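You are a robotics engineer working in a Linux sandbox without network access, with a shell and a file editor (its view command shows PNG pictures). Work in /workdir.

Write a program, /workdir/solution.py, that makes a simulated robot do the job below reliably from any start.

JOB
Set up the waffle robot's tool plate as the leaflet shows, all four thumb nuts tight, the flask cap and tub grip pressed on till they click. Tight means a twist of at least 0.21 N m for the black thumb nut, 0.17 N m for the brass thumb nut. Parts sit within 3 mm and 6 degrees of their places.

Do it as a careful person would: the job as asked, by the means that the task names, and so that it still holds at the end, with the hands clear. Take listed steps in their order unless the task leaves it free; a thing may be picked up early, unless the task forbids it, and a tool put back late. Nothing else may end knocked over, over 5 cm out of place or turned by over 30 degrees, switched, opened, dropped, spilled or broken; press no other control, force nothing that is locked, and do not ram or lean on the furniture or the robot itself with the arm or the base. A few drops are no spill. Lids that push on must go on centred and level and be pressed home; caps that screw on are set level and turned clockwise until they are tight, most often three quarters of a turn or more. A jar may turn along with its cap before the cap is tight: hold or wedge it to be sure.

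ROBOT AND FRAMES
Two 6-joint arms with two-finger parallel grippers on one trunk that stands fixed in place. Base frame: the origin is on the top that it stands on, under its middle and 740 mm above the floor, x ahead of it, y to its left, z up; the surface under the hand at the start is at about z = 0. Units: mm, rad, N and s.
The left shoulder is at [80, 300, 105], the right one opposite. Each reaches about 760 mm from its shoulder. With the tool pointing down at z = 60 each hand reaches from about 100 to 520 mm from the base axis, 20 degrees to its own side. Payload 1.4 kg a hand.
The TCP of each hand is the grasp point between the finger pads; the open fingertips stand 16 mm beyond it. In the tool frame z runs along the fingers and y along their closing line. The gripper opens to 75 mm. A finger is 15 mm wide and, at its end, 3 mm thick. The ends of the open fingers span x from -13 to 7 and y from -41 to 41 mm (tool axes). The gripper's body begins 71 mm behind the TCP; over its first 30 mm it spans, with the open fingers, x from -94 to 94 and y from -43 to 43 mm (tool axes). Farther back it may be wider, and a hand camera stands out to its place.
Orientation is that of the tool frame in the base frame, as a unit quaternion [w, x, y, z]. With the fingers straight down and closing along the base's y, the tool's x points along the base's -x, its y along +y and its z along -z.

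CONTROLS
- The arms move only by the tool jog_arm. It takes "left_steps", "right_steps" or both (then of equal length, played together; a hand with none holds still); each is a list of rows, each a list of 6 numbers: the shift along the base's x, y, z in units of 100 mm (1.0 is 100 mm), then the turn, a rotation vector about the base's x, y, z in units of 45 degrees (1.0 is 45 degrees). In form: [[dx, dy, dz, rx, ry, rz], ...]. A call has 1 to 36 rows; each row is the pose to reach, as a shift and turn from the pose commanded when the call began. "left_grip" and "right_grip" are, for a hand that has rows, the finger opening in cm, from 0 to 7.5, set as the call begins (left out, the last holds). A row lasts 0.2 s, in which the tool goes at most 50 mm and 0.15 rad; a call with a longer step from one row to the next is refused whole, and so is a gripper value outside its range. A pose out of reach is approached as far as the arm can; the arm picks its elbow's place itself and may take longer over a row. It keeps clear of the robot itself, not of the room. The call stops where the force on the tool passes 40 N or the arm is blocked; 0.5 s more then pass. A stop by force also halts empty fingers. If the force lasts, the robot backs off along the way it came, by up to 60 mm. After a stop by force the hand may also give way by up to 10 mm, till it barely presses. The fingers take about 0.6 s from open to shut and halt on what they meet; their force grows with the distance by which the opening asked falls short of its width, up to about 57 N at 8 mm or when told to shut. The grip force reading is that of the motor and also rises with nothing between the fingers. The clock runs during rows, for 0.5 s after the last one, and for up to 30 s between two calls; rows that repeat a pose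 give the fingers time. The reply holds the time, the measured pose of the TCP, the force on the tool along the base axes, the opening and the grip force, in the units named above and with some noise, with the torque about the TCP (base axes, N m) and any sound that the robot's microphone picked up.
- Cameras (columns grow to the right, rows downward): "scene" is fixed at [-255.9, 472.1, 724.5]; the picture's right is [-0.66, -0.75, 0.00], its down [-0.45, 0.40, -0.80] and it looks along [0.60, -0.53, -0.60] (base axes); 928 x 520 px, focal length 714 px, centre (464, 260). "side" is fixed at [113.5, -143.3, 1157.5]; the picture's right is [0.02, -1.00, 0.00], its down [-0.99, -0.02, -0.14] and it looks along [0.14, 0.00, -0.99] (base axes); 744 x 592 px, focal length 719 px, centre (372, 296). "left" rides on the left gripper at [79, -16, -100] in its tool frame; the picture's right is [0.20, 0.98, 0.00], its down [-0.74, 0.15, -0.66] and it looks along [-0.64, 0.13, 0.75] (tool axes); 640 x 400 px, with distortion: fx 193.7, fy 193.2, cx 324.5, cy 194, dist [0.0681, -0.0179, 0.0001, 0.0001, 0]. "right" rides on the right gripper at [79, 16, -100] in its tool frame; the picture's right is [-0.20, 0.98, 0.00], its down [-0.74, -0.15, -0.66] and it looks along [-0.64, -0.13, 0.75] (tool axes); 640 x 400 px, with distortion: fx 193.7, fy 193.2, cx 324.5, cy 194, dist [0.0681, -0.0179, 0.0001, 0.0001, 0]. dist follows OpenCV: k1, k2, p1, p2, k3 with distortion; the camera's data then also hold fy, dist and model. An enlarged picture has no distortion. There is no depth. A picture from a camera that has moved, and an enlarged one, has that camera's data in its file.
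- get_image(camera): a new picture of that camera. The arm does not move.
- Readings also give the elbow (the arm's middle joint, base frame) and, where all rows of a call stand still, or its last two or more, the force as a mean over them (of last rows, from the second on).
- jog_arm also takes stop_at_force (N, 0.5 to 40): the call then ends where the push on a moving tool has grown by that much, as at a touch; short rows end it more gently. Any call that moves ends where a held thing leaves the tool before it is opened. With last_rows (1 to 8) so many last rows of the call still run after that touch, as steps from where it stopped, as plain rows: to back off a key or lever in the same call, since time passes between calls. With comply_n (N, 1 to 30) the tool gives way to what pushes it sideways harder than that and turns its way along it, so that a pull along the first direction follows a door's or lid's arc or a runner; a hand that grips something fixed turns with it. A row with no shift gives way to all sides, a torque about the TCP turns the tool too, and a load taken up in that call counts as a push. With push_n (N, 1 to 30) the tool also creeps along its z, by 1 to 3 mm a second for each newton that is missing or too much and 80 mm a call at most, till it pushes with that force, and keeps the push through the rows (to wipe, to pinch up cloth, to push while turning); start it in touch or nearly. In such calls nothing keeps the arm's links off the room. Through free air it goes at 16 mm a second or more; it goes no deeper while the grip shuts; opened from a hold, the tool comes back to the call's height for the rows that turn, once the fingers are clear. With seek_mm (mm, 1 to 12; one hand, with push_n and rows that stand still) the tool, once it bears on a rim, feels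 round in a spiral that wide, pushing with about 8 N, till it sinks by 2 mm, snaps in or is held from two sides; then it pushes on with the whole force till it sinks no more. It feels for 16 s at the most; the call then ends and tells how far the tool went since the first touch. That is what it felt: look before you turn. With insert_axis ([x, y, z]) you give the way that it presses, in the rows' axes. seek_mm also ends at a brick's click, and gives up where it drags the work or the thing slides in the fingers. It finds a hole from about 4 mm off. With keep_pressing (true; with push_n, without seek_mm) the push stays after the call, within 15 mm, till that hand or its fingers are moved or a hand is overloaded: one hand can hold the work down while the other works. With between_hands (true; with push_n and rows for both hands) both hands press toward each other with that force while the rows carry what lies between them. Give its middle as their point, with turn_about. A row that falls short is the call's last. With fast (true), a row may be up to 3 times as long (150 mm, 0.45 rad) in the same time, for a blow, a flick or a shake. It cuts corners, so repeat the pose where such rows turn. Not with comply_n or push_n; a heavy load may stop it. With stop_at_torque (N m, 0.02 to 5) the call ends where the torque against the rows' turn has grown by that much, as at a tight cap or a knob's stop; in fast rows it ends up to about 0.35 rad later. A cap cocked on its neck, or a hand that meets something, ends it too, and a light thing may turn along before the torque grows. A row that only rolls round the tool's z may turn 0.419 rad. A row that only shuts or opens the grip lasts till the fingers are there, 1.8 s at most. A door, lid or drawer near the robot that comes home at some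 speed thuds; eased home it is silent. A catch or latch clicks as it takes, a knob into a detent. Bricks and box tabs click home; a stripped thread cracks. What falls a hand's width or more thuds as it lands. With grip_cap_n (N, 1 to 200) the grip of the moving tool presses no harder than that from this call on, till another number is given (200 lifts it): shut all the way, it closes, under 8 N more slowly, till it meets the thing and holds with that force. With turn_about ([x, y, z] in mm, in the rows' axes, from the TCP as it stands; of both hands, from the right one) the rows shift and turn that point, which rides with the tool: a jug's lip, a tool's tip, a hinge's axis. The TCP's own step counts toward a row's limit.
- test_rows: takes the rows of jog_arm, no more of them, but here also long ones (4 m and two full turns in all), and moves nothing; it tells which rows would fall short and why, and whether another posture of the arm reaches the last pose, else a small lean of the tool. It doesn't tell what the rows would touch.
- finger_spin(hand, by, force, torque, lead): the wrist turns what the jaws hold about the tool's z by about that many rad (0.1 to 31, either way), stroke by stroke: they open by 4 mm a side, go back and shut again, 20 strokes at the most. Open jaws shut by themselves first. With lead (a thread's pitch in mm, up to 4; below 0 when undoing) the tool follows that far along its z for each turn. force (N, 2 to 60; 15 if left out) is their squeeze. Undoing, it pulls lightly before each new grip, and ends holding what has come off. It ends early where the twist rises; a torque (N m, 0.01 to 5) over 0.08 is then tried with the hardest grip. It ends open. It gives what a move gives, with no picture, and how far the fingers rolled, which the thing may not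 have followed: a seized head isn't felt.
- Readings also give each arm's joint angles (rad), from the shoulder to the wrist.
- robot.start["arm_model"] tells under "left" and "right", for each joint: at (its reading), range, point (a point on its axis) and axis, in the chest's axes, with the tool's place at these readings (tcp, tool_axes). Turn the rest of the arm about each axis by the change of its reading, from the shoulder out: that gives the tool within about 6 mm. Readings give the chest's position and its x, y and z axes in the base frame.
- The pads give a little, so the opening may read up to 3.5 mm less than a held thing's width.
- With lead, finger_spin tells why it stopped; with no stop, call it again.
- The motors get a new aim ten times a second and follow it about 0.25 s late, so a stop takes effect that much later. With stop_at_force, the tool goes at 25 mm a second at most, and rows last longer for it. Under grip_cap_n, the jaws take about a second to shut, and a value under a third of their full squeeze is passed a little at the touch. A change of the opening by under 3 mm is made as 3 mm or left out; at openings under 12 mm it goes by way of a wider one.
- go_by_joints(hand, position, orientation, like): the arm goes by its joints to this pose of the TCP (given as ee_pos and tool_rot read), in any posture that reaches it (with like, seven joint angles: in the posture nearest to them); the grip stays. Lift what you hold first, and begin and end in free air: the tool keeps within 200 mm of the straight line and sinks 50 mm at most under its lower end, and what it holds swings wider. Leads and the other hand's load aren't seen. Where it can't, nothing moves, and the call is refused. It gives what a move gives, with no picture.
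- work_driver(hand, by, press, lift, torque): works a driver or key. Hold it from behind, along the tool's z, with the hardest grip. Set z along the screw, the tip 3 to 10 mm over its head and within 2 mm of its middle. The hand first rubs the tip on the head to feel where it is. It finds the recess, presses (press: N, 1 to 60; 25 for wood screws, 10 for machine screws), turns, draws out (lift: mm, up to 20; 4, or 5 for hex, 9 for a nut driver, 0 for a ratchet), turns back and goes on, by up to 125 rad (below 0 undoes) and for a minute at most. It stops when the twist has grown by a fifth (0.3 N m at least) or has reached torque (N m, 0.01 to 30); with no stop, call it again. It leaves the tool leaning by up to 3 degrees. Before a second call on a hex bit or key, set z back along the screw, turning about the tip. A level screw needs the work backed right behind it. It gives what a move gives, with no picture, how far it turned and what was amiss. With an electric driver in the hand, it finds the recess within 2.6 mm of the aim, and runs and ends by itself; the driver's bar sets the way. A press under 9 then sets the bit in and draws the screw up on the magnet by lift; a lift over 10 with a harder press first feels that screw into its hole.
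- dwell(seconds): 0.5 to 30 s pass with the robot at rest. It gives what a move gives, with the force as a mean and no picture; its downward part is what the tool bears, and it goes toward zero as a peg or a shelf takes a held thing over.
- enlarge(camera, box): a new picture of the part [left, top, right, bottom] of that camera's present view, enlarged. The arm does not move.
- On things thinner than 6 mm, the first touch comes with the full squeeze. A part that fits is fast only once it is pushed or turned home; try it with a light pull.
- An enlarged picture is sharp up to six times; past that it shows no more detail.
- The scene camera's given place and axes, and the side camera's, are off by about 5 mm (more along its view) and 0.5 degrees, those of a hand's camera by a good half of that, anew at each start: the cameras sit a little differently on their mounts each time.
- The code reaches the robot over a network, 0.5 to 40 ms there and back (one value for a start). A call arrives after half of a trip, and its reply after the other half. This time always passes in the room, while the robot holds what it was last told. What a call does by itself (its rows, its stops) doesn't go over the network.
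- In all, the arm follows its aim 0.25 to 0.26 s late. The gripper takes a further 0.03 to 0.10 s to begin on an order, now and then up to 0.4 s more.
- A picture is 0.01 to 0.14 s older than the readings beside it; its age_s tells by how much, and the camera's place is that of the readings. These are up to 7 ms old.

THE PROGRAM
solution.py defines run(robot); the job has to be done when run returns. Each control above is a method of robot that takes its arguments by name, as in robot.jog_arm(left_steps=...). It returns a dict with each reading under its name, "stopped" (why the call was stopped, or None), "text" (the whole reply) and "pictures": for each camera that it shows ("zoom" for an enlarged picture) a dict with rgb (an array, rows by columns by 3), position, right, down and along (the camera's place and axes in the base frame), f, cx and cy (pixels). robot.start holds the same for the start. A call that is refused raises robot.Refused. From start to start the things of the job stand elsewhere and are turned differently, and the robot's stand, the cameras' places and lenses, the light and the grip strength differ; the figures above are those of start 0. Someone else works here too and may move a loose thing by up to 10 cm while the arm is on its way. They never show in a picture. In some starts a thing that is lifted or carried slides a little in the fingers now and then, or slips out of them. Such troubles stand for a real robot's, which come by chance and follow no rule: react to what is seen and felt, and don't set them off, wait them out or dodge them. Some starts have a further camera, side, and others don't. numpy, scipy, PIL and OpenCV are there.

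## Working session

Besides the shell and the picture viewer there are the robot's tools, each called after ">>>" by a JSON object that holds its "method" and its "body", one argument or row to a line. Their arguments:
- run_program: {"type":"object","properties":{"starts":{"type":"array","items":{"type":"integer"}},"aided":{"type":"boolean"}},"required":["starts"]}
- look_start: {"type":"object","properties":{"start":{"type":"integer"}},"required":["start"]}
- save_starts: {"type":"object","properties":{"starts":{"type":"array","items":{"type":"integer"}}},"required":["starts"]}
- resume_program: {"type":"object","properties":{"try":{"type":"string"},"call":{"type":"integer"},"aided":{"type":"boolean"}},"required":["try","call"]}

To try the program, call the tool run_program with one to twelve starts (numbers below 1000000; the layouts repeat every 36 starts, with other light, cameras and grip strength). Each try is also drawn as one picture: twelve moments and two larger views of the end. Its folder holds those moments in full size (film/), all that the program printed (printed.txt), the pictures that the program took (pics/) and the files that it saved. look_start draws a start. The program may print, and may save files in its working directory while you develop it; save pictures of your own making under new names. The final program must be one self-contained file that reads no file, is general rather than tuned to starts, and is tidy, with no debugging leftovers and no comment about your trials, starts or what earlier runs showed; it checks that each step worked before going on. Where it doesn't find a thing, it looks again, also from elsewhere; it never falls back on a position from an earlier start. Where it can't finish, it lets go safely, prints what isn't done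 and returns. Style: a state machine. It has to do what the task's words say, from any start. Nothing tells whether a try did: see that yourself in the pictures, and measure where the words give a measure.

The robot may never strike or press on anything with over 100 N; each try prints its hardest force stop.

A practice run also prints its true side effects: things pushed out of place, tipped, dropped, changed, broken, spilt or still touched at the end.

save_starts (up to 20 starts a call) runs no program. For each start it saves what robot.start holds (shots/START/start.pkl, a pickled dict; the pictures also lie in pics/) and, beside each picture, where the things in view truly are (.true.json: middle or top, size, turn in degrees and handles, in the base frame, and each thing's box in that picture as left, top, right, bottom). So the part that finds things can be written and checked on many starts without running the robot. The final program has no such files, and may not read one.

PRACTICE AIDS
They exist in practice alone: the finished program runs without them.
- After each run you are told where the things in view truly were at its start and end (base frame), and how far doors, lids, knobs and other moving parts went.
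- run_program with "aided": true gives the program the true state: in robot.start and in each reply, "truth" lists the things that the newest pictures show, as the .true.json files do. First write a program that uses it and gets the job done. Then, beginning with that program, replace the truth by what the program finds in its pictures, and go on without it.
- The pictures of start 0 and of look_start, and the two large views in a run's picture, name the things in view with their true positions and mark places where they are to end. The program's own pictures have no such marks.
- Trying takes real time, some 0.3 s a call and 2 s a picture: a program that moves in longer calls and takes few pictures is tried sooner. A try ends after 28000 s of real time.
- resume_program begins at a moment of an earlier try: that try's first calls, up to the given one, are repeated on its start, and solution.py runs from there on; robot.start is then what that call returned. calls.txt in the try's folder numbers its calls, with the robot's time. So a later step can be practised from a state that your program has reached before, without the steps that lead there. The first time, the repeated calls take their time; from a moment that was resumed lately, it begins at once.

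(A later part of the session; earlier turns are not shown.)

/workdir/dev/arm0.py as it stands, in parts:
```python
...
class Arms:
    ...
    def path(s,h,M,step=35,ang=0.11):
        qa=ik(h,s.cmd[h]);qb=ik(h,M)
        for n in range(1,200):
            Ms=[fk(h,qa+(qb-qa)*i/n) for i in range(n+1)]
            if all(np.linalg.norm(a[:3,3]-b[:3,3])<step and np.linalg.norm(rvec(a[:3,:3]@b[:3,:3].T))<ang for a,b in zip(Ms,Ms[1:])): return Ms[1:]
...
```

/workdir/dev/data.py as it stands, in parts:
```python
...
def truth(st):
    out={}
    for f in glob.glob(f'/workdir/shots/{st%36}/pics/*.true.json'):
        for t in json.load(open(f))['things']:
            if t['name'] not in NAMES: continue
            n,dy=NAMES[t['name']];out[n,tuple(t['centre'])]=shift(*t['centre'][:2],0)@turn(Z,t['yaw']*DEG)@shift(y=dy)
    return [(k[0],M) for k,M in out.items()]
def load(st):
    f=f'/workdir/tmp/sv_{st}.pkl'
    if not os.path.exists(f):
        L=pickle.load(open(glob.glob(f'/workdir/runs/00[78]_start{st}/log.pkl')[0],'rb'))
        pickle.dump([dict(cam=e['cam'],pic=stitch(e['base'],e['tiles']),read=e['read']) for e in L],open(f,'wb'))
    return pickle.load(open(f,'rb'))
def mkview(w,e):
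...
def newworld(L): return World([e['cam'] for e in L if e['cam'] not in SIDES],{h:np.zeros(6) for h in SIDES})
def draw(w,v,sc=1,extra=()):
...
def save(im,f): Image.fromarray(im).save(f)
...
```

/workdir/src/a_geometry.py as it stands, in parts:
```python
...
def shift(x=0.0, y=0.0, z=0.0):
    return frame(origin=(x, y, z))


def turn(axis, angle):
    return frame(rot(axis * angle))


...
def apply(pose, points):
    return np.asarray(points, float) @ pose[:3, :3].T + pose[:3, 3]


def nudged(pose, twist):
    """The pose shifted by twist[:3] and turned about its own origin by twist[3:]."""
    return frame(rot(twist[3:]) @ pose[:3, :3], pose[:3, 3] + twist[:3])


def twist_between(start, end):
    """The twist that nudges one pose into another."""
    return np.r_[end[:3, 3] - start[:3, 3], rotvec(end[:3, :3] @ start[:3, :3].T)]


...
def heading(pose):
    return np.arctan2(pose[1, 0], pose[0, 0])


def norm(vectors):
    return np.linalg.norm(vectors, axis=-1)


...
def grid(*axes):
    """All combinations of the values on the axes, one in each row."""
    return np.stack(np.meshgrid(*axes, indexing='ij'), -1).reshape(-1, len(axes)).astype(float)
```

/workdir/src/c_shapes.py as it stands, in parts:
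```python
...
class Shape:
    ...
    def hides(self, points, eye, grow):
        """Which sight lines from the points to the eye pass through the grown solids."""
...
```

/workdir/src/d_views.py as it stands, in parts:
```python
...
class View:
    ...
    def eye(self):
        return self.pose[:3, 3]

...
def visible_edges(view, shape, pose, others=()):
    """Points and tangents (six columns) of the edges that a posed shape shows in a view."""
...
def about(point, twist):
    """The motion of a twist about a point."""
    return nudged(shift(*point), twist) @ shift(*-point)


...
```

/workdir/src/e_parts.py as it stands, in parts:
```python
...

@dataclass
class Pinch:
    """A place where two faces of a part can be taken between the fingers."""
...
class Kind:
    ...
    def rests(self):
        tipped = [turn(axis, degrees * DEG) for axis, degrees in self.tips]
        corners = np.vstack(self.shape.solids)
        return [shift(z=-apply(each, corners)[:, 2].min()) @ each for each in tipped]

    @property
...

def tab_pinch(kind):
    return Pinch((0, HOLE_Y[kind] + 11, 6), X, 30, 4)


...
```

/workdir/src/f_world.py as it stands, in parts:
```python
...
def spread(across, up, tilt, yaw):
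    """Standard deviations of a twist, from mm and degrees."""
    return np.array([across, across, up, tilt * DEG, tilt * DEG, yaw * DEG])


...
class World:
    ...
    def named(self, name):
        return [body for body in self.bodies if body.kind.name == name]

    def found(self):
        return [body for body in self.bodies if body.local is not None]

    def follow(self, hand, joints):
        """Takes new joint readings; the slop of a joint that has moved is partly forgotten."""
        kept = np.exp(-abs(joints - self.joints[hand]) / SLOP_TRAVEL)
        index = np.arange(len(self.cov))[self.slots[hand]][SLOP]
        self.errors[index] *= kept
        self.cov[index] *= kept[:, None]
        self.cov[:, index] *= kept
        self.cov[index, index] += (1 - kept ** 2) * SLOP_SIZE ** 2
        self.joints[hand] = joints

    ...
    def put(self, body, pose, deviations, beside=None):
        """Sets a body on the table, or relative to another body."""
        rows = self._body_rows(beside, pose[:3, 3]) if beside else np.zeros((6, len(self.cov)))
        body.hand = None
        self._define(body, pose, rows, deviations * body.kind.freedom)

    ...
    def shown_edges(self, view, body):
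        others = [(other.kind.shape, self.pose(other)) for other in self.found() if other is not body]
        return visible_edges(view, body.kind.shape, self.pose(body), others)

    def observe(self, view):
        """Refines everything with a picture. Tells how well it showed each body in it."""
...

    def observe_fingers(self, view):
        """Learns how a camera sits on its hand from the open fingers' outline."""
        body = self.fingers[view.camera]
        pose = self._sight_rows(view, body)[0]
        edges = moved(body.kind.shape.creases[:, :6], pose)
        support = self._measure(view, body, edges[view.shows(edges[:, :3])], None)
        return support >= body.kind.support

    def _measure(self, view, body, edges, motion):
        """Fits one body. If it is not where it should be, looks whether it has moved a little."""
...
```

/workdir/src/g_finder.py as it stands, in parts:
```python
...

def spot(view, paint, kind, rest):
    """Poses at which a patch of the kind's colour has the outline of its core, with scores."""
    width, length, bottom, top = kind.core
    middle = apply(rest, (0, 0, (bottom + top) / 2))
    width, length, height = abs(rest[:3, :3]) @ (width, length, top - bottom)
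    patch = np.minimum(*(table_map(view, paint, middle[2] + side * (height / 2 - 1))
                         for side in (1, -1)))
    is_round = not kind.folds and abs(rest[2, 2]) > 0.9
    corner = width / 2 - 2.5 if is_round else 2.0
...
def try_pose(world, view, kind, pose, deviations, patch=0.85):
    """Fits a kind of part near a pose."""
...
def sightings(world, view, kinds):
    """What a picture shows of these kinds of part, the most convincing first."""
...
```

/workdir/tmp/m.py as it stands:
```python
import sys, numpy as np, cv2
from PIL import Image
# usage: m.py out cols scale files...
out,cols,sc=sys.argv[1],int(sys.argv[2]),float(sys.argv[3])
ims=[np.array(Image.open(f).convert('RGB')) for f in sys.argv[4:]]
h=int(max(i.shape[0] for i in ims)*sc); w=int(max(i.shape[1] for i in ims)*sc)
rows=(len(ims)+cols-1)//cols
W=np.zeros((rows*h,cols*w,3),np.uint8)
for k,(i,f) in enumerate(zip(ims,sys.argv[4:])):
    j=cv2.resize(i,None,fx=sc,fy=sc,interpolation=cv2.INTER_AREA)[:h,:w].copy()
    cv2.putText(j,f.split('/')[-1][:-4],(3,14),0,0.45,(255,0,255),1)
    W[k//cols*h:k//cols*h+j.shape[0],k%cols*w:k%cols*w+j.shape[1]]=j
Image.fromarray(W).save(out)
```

View /workdir/tmp/a.png

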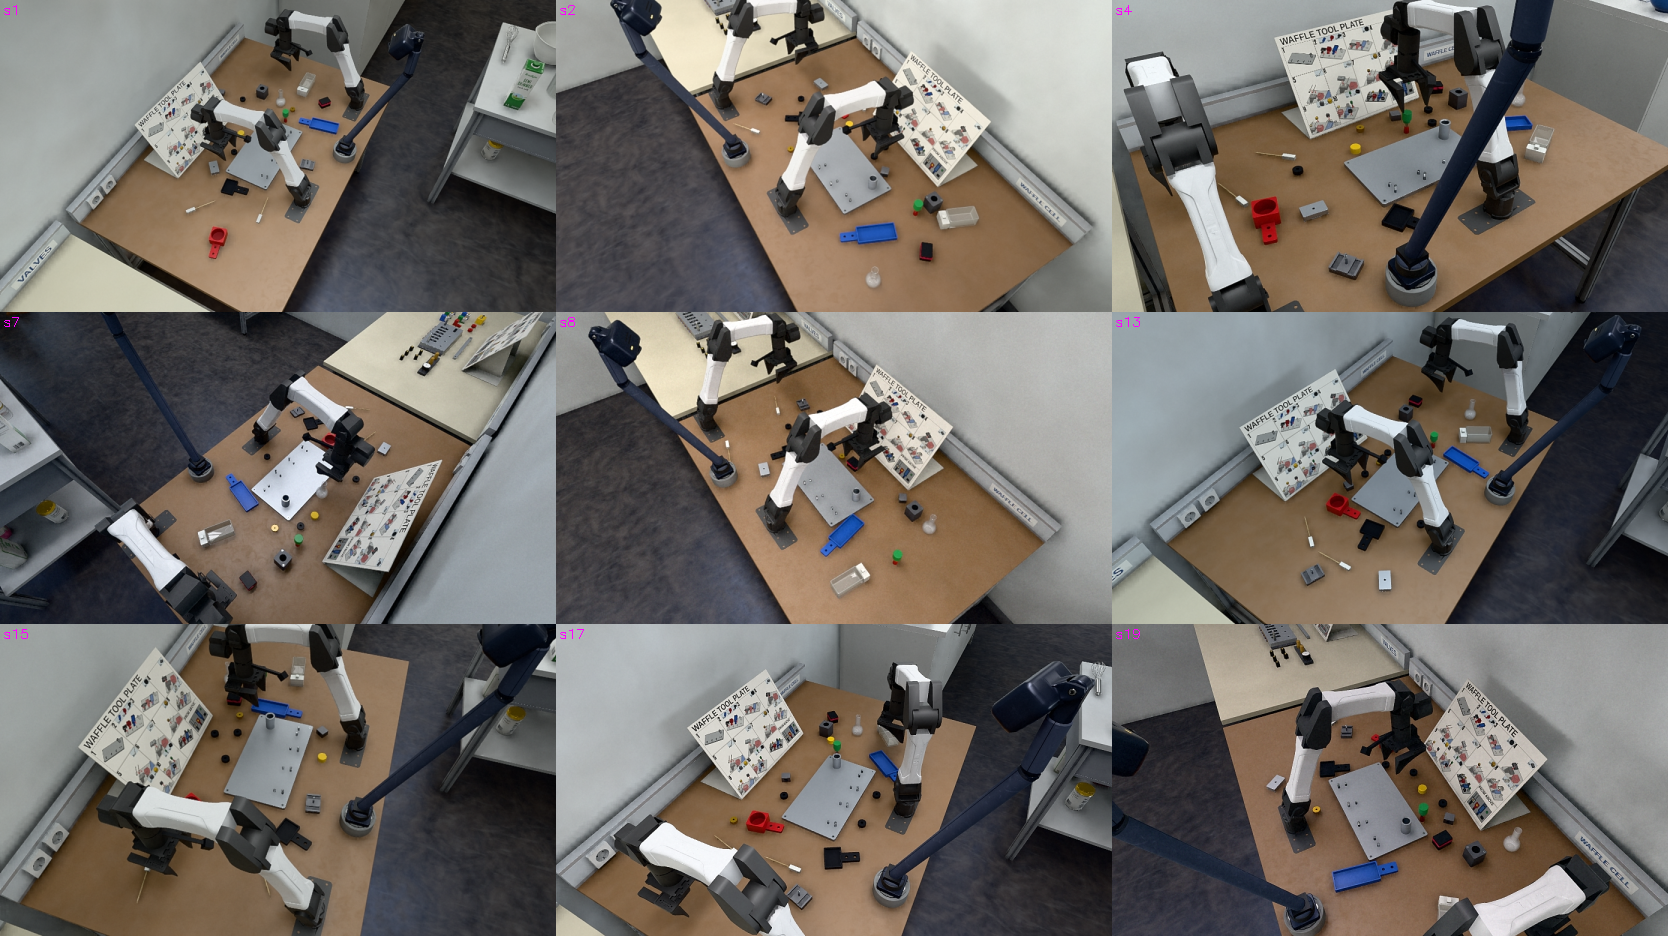

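```bash
cd /workdir; cat >> src/g_finder.py <<'E'


def overlaps(world, kind, pose):
    """Whether a part at this pose would take up room that a known body has."""
    width, length, bottom, top = kind.core
    points = apply(pose, grid(np.linspace(-0.45, 0.45, 5) * width, np.linspace(-0.45, 0.45, 5) * length,
                              [(bottom + top) / 2]))
    points[:, 2] = pose[2, 3] + apply(pose[:3, :3] @ np.eye(3, 4), np.vstack(kind.shape.solids))[:, 2].min() + 3
    for body in world.found():
        back = inv(world.pose(body))
        if body.kind.shape.hides(apply(back, points), apply(back, pose[:3, 3] + 5000 * Z), 1).any():
            return True
    return False


def enter(world, view, sighting):
    """Adds a sighted part to the world, and takes it out again if the picture doesn't bear it out."""
    body = next(body for body in world.named(sighting.kind.name) if body.local is None)
    pose = sighting.pose
    size = spread(20, 2, 0.5, 5) if body.kind.name == 'leaflet' else spread(20, 0.1, 0.1, 5)
    world.put(body, min((nudged(pose, level) for level in levellings(pose, body.kind)),
                        key=lambda each: norm(twist_between(pose, each)[3:])), size)
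    if world.measure(view, body, sighting.pose) < body.kind.support:
        body.local = None


def scan(world, view, bar):
    """Refines the known bodies with a picture and adds those that it shows for the first time."""
    world.observe(view)
    for body in world.found():
        if body.misses >= 2 and not body.hand and not body.fitted:
            body.local = None
    (plate,), (leaflet,) = world.named('plate'), world.named('leaflet')
    if plate.local is None:
        for sighting in sightings(world, view, [plate.kind])[:1]:
            if sighting.support > 0.65 and sighting.shown > 0.4:
                enter(world, view, sighting)
    if plate.local is not None and leaflet.local is None:
        sighting = try_pose(world, view, leaflet.kind, plate.local @ shift(-25, 262), spread(30, 1, 0.2, 4))
        if sighting and sighting.support > 0.55 and sighting.shown > 0.5:
            enter(world, view, sighting)
    kinds = {body.kind.name: body.kind for body in world.missing() if body not in (plate, leaflet)}
    for sighting in sightings(world, view, kinds.values()):
        if (sighting.merit > bar and sighting.shown > 0.75
                and any(body.kind is sighting.kind for body in world.missing())
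                and not overlaps(world, sighting.kind, sighting.pose)):
            enter(world, view, sighting)
E
python3 - <<'E'
p='/workdir/src/g_finder.py';s=open(p).read()
a=s.index("def overlaps");b=s.index("def scan")
s=s[:a]+'''def overlaps(world, kind, pose):
    """Whether a part at this pose would take up room that a known body has."""
    width, length, bottom, top = kind.core
    across = np.linspace(-0.45, 0.45, 5)
    points = apply(pose, grid(across * width, across * length, [(bottom + top) / 2]))
    points[:, 2] = lowest(kind.shape, pose) + 3
    for body in world.found():
        back = inv(world.pose(body))
        if body.kind.shape.hides(apply(back, points), apply(back, pose[:3, 3] + 5000 * Z), 1).any():
            return True
    return False


def enter(world, view, sighting):
    """Adds a sighted part to the world if the filter can square it with the picture."""
    body = next(body for body in world.missing() if body.kind is sighting.kind)
    height = 2 if body.kind.name == 'leaflet' else 0.1
    world.put(body, settled(body.kind, sighting.pose), spread(20, height, height / 2, 5))
    if world.measure(view, body, sighting.pose @ inv(body.local)) < body.kind.support:
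        body.local = None


'''+s[b:]
s=s.replace("def spot(view","""def spot(view""")
open(p,'w').write(s)
p='/workdir/src/e_parts.py';s=open(p).read()
s=s.replace("""        corners = np.vstack(self.shape.solids)
        return [shift(z=-apply(each, corners)[:, 2].min()) @ each for each in tipped]
""","""        return [shift(z=-lowest(self.shape, each)) @ each for each in tipped]
""")
s=s.replace("""@dataclass
class Pinch:""",'''def lowest(shape, pose):
    return apply(pose, np.vstack(shape.solids))[:, 2].min()


@dataclass
class Pinch:''')
s=s.replace("""def tab_pinch""",'''def settled(kind, pose):
    """The nearest pose in which a part lies on the table or on the plate."""
    ups = [(rest @ twin)[2, :3] for rest in kind.rests for twin in kind.symmetries]
    up = pose[:3, :3] @ max(ups, key=lambda each: each @ pose[2, :3])
    level = about(apply(pose, kind.shape.middle), np.r_[0, 0, 0, np.cross(up, Z)]) @ pose
    bottom = lowest(kind.shape, level)
    return shift(z=PLATE_TOP * (bottom > 0.6 * PLATE_TOP and not kind.fixed) - bottom) @ level


def tab_pinch''')
open(p,'w').write(s)
p='/workdir/src/f_world.py';s=open(p).read()
s=s.replace("""    def follow(self""","""    def missing(self):
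        return [body for body in self.bodies if body.local is None]

    def follow(self""")
s=s.replace("""    def observe_fingers(self""",'''    def measure(self, view, body, motion=None):
        """Refines everything with one body, which may be known to be seen after a motion."""
        edges = self.shown_edges(view, body)
        return self._measure(view, body, edges, motion) if len(edges) >= 20 else 0.0

    def observe_fingers(self''')
open(p,'w').write(s)
E
cat > tmp/t.py <<'E'
import sys; sys.path.insert(0,'/workdir/dev')
from data import *
from g_finder import *
noside=int(sys.argv[1])
for st in map(int,sys.argv[2:]):
    L=load(st);t=time.time()
    F=[e for e in L if e['cam'] not in SIDES];H={h:[e for e in L if e['cam']==h] for h in SIDES}
    L=[e for e in F if not(noside and e['cam']=='side')]+[H['left'][i] for i in (3,2,1,0)]+[H['right'][i] for i in (1,2,3,0)]
    w=newworld(L);tr=truth(st);hist=[]
    def bad():
        out=[]
        for b in w.found():
            if b.kind.fixed or b.kind.name=='grip': continue
            d=min((norm((M-b.local)[:2,3])+20*(1-np.cos((heading(M)-heading(b.local))*b.kind.folds)) for n,M in tr if n==b.kind.name),default=0)
            if d>15: out.append('%s(%d,%d)'%(b.kind.name,*b.local[:2,3]))
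        return out
    for e in L:
        v=mkview(w,e);scan(w,v,1.45);hist.append('%d%s'%(len(w.missing()),''.join('!'+x for x in bad())))
    g=w.named('grip')[0].local
    print(st,round(time.time()-t),' '.join(hist),'missing',[b.kind.name for b in w.missing()],'grip',None if g is None else apply(g,(0,0,13.5)).round(),flush=True)
E
export OMP_NUM_THREADS=1; python3 tmp/t.py 0 0 1 2 3 4 5 6 7 8 9 10 11 12 13 > tmp/pa.txt 2>&1 & python3 tmp/t.py 1 0 1 2 3 4 5 6 7 8 9 10 11 12 13 > tmp/pb.txt 2>&1; wait; cat tmp/pa.txt tmp/pb.txt
```

```text
0 9 13!skewer(470,190)!skewer(397,190) 2 2 2 2 2 2 2 1 1 missing ['leaflet'] grip [ 460. -345.   11.]
1 9 7!brass(304,-118) 1 1 1 1 1 0 0 0 0 missing [] grip [673. -74.  11.]
2 11 7 2 2 2 2 2 2 1 1 1 missing ['leaflet'] grip [ 432. -353.   11.]
3 7 11 0 0 0 0 0 0 0 0 0 missing [] grip [ 502. -325.   11.]
4 9 10 1 1 1 1 1 1 1 1 1 missing ['tub'] grip [ 537. -336.   11.]
5 9 6 2 2 2 2 2 1 1 1 1 missing ['tub'] grip [435. -63.  11.]
6 6 3 2 2 2 2 2 2 1 1 1 missing ['brush'] grip [ 615. -208.   11.]
7 7 5 1 1 0 0 0 0 0 0 0 missing [] grip [448. 363.  11.]
8 9 6!holder(439,16)!nut(488,-148)!nut(329,99)!nut(492,94)!body(457,188)!skewer(340,213) 1!body(462,185) 1 1!body(462,185) 1!body(462,185) 1 0 0 0!body(460,184) 0 missing [] grip [ 505. -473.   11.]
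9 11 16 3 2 2 2 2 2 2 1 1 missing ['flask'] grip [ 467. -152.   11.]
10 8 16 4 2 2 2 2 2 2 1 1 missing ['flask'] grip [ 558. -441.   11.]
11 8 12!body(182,186)!flask(320,-460) 0 0 0 0 0 0 0 0 0 missing [] grip [ 124. -739.   11.]
12 7 4 0 0 0 0 0 0 0 0 0 missing [] grip [ 444. -276.   11.]
13 7 6 0 0 0 0 0 0 0 0 0 missing [] grip [464. 286.  11.]
0 10 13!skewer(470,190)!skewer(397,190) 8 6 6 5 4 4 2 2 missing ['leaflet', 'flask'] grip [ 461. -341.   11.]
1 8 7!brass(304,-118) 4 4 4 4 2 1 1 1 missing ['leaflet'] grip [675. -67.  11.]
2 11 7 5 4 4 4 4 3 2 2 missing ['leaflet', 'brass'] grip [ 435. -352.   10.]
3 7 11 3 3 3 2 1 1 1 1 missing ['leaflet'] grip [ 502. -322.   11.]
4 9 10 5 5 5 5 5 5 2 2 missing ['leaflet', 'tub'] grip [ 536. -337.   11.]
5 8 6 4 2 2 2 1 1 1 1 missing ['tub'] grip [435. -62.  11.]
6 6 3 3 3 2 2 2 1 1 1 missing ['brush'] grip [ 614. -209.   11.]
7 8 5 3 2 1 1 1 1 1 1 missing ['tub'] grip [451. 363.  11.]
8 9 6!holder(439,16)!nut(488,-148)!nut(329,99)!nut(492,94)!body(457,188)!skewer(340,213) 4!body(460,187)!skewer(343,212) 4!holder(440,15)!nut(331,98)!nut(493,93)!body(458,187)!skewer(341,212) 4!holder(440,15)!nut(331,98)!nut(493,93)!body(458,187)!skewer(341,212) 4!body(460,186) 2!body(461,185) 1!body(459,185) 1!body(458,185)!skewer(341,210) 1!skewer(341,210) missing ['leaflet'] grip [ 504. -471.   11.]
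9 12 16 8 7 7 6 5 4 2 2 missing ['leaflet', 'flask'] grip [ 464. -153.   11.]
10 10 16 7 7 7 6 5 3 2 2 missing ['leaflet', 'flask'] grip [ 557. -440.   11.]
11 10 12!body(182,186)!flask(320,-460) 5!holder(451,105)!dock(306,84)!nut(530,30)!nut(449,-117)!body(179,183)!skewer(391,208)!skewer(478,195)!clamp(189,-25)!flask(319,-463) 5!holder(447,104)!dock(303,82)!nut(527,29)!nut(447,-119)!body(175,180)!skewer(387,207)!skewer(474,194)!clamp(186,-29) 5!holder(446,104)!dock(302,81)!nut(526,30)!nut(447,-119)!body(173,179)!skewer(385,207)!skewer(473,194)!clamp(185,-29) 5!body(172,179) 4 4 2 2 missing ['plate', 'leaflet'] grip [ 538. -385.   11.]
12 6 4 1 0 0 0 0 0 0 0 missing [] grip [ 443. -277.   11.]
13 9 6 3 3 3 3 2 2 2 2 missing ['leaflet', 'tub'] grip [465. 285.  11.]
```

```bash
cd /workdir; cat > tmp/t2.py <<'E'
import sys; sys.path.insert(0,'/workdir/dev')
from data import *
from g_finder import *
PY=[-150,150,-250,-150,-250,-150,50,250,-250,-150,-150,-150,-150,150]
for st in map(int,sys.argv[1:]):
    L=load(st);w=newworld(L);tr=truth(st)
    for n,M in tr:
        b=[b for b in w.named(n) if b.local is None][0];w.put(b,M,spread(.4,.05,.05,.5));b.loose=False
    vs=[]
    for e in L: v=mkview(w,e);w.observe(v);vs.append(v)
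    for b in w.bodies: b.local=None
    P=shift(315,PY[st])@turn(Z,-np.pi/2);o=[];o2=[]
    for v in vs:
        S=sightings(w,v,[KINDS['plate']]);sh=len(visible_edges(v,KINDS['plate'].shape,P))/len(KINDS['plate'].shape.edges(apply(inv(P),v.eye))[0])
        if sh>.4: o.append('%s[%.1f]'%(v.camera[:2],sh)+(' %.2f/%.2f%s'%(S[0].support,S[0].patch,'' if norm((S[0].pose-P)[:2,3])<9 and S[0].pose[1,0]<-.99 else 'BAD') if S else ' -'))
        s=try_pose(w,v,KINDS['leaflet'],P@shift(-25,262),spread(30,1,.2,4))
        if s: o2.append('%s %.2f[%.1f](%d,%d,%d)'%(v.camera[:2],s.support,s.shown,*(inv(P)@s.pose)[:2,3],np.degrees(heading(inv(P)@s.pose))))
    print(st,'P',', '.join(o),'\n   L',', '.join(o2),flush=True)
E
export OMP_NUM_THREADS=1; python3 tmp/t2.py 0 1 2 3 4 5 6 > tmp/pa.txt 2>&1 & python3 tmp/t2.py 7 8 9 10 11 12 13 > tmp/pb.txt 2>&1; wait; cat tmp/pa.txt tmp/pb.txt
```

```text
0 P sc[0.5] -, si[0.8] 0.90/1.00, ri[0.4] 0.86/0.80, ri[0.5] 0.95/0.81, ri[0.5] - 
   L sc 0.95[0.2](-3,262,0), si 1.00[0.4](-9,257,1), le 1.00[0.4](-5,260,0), ri 0.99[0.4](-17,262,0), ri 1.00[0.2](-9,258,1), le 1.00[0.1](-3,257,0), ri 0.99[0.4](-18,259,1), le 1.00[0.4](-8,258,1)
1 P si[0.8] 0.94/1.00, le[0.5] 0.95/0.81, ri[0.5] -, le[0.4] -, le[0.5] 0.90/0.85 
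   L sc 0.98[1.0](-80,254,-3), si 0.98[0.8](-85,252,-3), le 1.00[0.3](-82,255,-3), ri 1.00[0.3](-92,258,-3), ri 1.00[0.2](-88,255,-3), le 0.99[0.4](-86,253,-3), le 0.86[0.2](-95,261,-2)
2 P sc[0.5] 0.43/0.72BAD, si[1.0] 0.90/0.97, ri[0.5] 0.89/0.78, ri[0.7] 0.92/0.86, ri[0.4] - 
   L sc 0.98[1.0](34,257,0), si 1.00[0.9](41,256,0), le 0.99[0.3](44,257,0), ri 0.96[0.4](36,260,0), ri 1.00[0.1](40,254,0), ri 1.00[0.3](33,255,0), le 1.00[0.2](42,256,0), ri 1.00[0.1](36,257,0)
3 P si[0.9] 0.93/1.00, ri[0.5] 0.90/0.79, ri[0.6] - 
   L sc 0.92[0.3](-83,279,1), si 0.90[1.0](-76,267,0), le 0.99[0.3](-66,277,0), ri 0.98[0.4](-84,278,1), ri 0.95[0.3](-78,274,0), le 1.00[0.2](-70,273,0), ri 1.00[0.4](-78,272,1), le 0.99[0.3](-76,274,1)
4 P sc[0.8] 0.86/0.80, si[0.8] 0.87/0.99, ri[0.5] 0.86/0.79, ri[0.7] 0.93/0.89, ri[0.4] - 
   L sc 1.00[0.4](17,283,3), si 0.98[1.0](12,276,3), le 0.99[0.4](20,285,3), ri 1.00[0.3](9,285,3), ri 1.00[0.1](14,279,3), ri 0.95[0.4](5,280,3), le 1.00[0.2](16,280,3), ri 0.93[0.1](0,298,1)
5 P sc[0.9] 0.96/0.83, si[0.7] 0.95/0.95, ri[0.5] 0.94/0.83, ri[0.6] 0.71/0.71BAD 
   L sc 0.99[0.8](17,264,0), si 1.00[0.5](10,259,0), le 0.96[0.4](16,266,0), ri 0.85[0.4](12,260,0), ri 1.00[0.2](10,264,0), le 1.00[0.1](16,259,0), ri 0.99[0.4](10,259,0), le 1.00[0.3](12,262,0)
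6 P sc[1.0] 0.90/0.99, si[0.7] 0.94/0.98, le[0.4] 0.96/0.74, ri[0.6] 0.95/0.77, le[0.7] 0.94/0.90 
   L sc 0.99[1.0](-9,273,0), si 1.00[0.4](-13,271,0), le 0.98[0.3](-12,280,0), ri 1.00[0.3](-24,278,0), ri 1.00[0.3](-23,275,0), le 1.00[0.3](-10,273,0), ri 1.00[0.2](-17,274,0), le 1.00[0.2](-18,283,0)
7 P sc[1.0] 0.89/0.90, si[0.8] 0.96/0.98, le[0.5] 0.92/0.79, ri[0.4] -, le[0.7] 0.88/0.87, le[0.5] - 
   L sc 0.91[0.9](-3,261,5), si 1.00[0.8](1,264,5), le 1.00[0.3](4,268,5), ri 0.93[0.4](-3,265,6), le 1.00[0.1](3,266,5), ri 1.00[0.2](0,264,5), le 0.94[0.4](0,264,5), le 1.00[0.2](0,265,5)
8 P sc[0.5] -, si[0.8] 0.85/0.98, ri[0.6] 0.85/0.80, ri[0.7] 0.93/0.88 
   L sc 0.97[1.0](-4,241,0), si 1.00[0.5](0,239,0), le 1.00[0.3](5,243,0), ri 0.98[0.3](-4,245,0), ri 1.00[0.2](1,240,0), ri 0.95[0.4](0,238,0), le 1.00[0.2](3,242,0)
9 P sc[0.4] -, si[1.0] 0.93/0.96, ri[0.4] 0.87/0.74, ri[0.5] 0.94/0.83, ri[0.6] - 
   L sc 0.98[0.5](7,246,0), si 1.00[1.0](2,241,0), le 0.98[0.5](5,242,0), ri 0.99[0.4](-7,246,0), ri 1.00[0.2](-1,241,0), le 1.00[0.1](7,240,0), ri 1.00[0.4](-1,239,0), le 1.00[0.3](0,243,0)
10 P sc[0.7] 0.94/0.71, si[0.8] 0.79/0.96, ri[0.5] 0.96/0.81, ri[0.6] 0.65/0.71BAD 
   L sc 1.00[0.2](-20,247,-1), si 1.00[0.6](-26,235,0), le 0.96[0.4](-21,243,0), ri 0.98[0.4](-34,245,0), ri 0.99[0.3](-28,241,-1), le 1.00[0.1](-18,238,0), ri 0.99[0.4](-36,238,0), le 1.00[0.3](-25,240,0)
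11 P sc[0.5] -, si[0.9] 0.90/0.99, ri[0.5] 0.92/0.81, ri[0.5] - 
   L sc 0.90[0.8](-14,279,-2), si 1.00[0.6](-3,270,-3), le 0.92[0.4](1,278,-3), ri 0.98[0.4](-11,278,-3), ri 1.00[0.2](-5,273,-3), le 1.00[0.1](0,271,-3), ri 0.99[0.4](-4,271,-3), le 1.00[0.3](-3,273,-3)
12 P sc[1.0] 0.92/0.97, si[0.8] 0.95/1.00, ri[0.5] 0.86/0.80, ri[0.6] 0.93/0.80, ri[0.5] - 
   L sc 1.00[0.9](-58,271,-6), si 1.00[0.4](-62,269,-5), le 0.98[0.3](-56,275,-5), ri 0.99[0.3](-71,276,-6), ri 1.00[0.2](-63,271,-5), ri 1.00[0.3](-64,268,-5), le 1.00[0.3](-62,271,-5)
13 P si[0.8] 0.97/1.00, ri[0.6] 0.91/0.71, le[0.4] -, le[0.6] 0.88/0.84 
   L sc 1.00[1.0](-95,268,-6), si 1.00[0.7](-101,266,-6), le 1.00[0.3](-97,268,-6), ri 0.99[0.5](-116,272,-6), ri 1.00[0.3](-103,269,-6), le 0.99[0.4](-100,263,-6), le 0.98[0.2](-109,269,-6)
```

```bash
cd /workdir; cat > tmp/t3.py <<'E'
import sys; sys.path.insert(0,'/workdir/dev')
from data import *
from g_finder import *
for st in (9,10,11,0):
    L=load(st);w=newworld(L);v=mkview(w,L[0]);scan(w,v,1.45);save(draw(w,v),f'tmp/v{st}.png')
    print(st,v.size,[(s.kind.name,round(s.support,2),round(s.patch,2),round(s.shown,2)) for s in sightings(w,v,[k for k in KINDS.values() if k.core])[:10]])
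E
python3 tmp/t3.py; python3 tmp/m.py tmp/a.png 2 0.55 tmp/v{9,10,11,0}.png
```

```text
9 [1906 1116] [('stand', 0.89, np.float64(0.88), 1.0), ('grip', 0.66, np.float64(0.79), 1.0), ('grip', 0.59, np.float64(0.78), 1.0), ('grip', 0.73, np.float64(0.79), 0.47), ('clamp', 0.55, np.float64(0.8), 1.0), ('grip', 0.73, np.float64(0.79), 0.39), ('grip', 0.57, np.float64(0.83), 0.75), ('pull', 0.47, np.float64(0.81), 1.0), ('skewer', 0.47, np.float64(0.84), 1.0), ('skewer', 0.47, np.float64(0.83), 1.0)]
10 [1740  852] [('holder', 0.99, np.float64(0.87), 0.68), ('cap', 0.99, np.float64(0.8), 0.73), ('grip', 0.93, np.float64(0.81), 0.86), ('holder', 0.87, np.float64(0.87), 0.71), ('holder', 0.89, np.float64(0.87), 0.58), ('body', 0.95, np.float64(0.79), 0.63), ('skewer', 0.86, np.float64(0.81), 0.78), ('grip', 0.83, np.float64(0.81), 0.84), ('holder', 0.82, np.float64(0.87), 0.65), ('flask', 0.69, np.float64(0.75), 1.0)]
11 [1951 1413] [('grip', 0.69, np.float64(0.81), 1.0), ('grip', 0.63, np.float64(0.81), 1.0), ('grip', 0.44, np.float64(0.84), 1.0), ('skewer', 0.48, np.float64(0.8), 1.0), ('grip', 0.52, np.float64(0.76), 1.0), ('clamp', 0.46, np.float64(0.79), 1.0), ('grip', 0.47, np.float64(0.77), 1.0), ('tub', 0.45, np.float64(0.74), 0.98), ('nut', 0.48, np.float64(0.73), 1.0), ('pull', 0.42, np.float64(0.76), 0.93)]
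0 [1695  768] [('stand', 0.99, np.float64(0.82), 1.0), ('grip', 0.7, np.float64(0.84), 1.0), ('flask', 0.7, np.float64(0.73), 1.0), ('skewer', 0.67, np.float64(0.79), 1.0), ('skewer', 0.69, np.float64(0.79), 0.91), ('grip', 0.61, np.float64(0.84), 1.0), ('clamp', 0.59, np.float64(0.85), 1.0), ('grip', 0.56, np.float64(0.84), 1.0), ('grip', 0.62, np.float64(0.77), 0.97), ('skewer', 0.59, np.float64(0.8), 0.89)]
```

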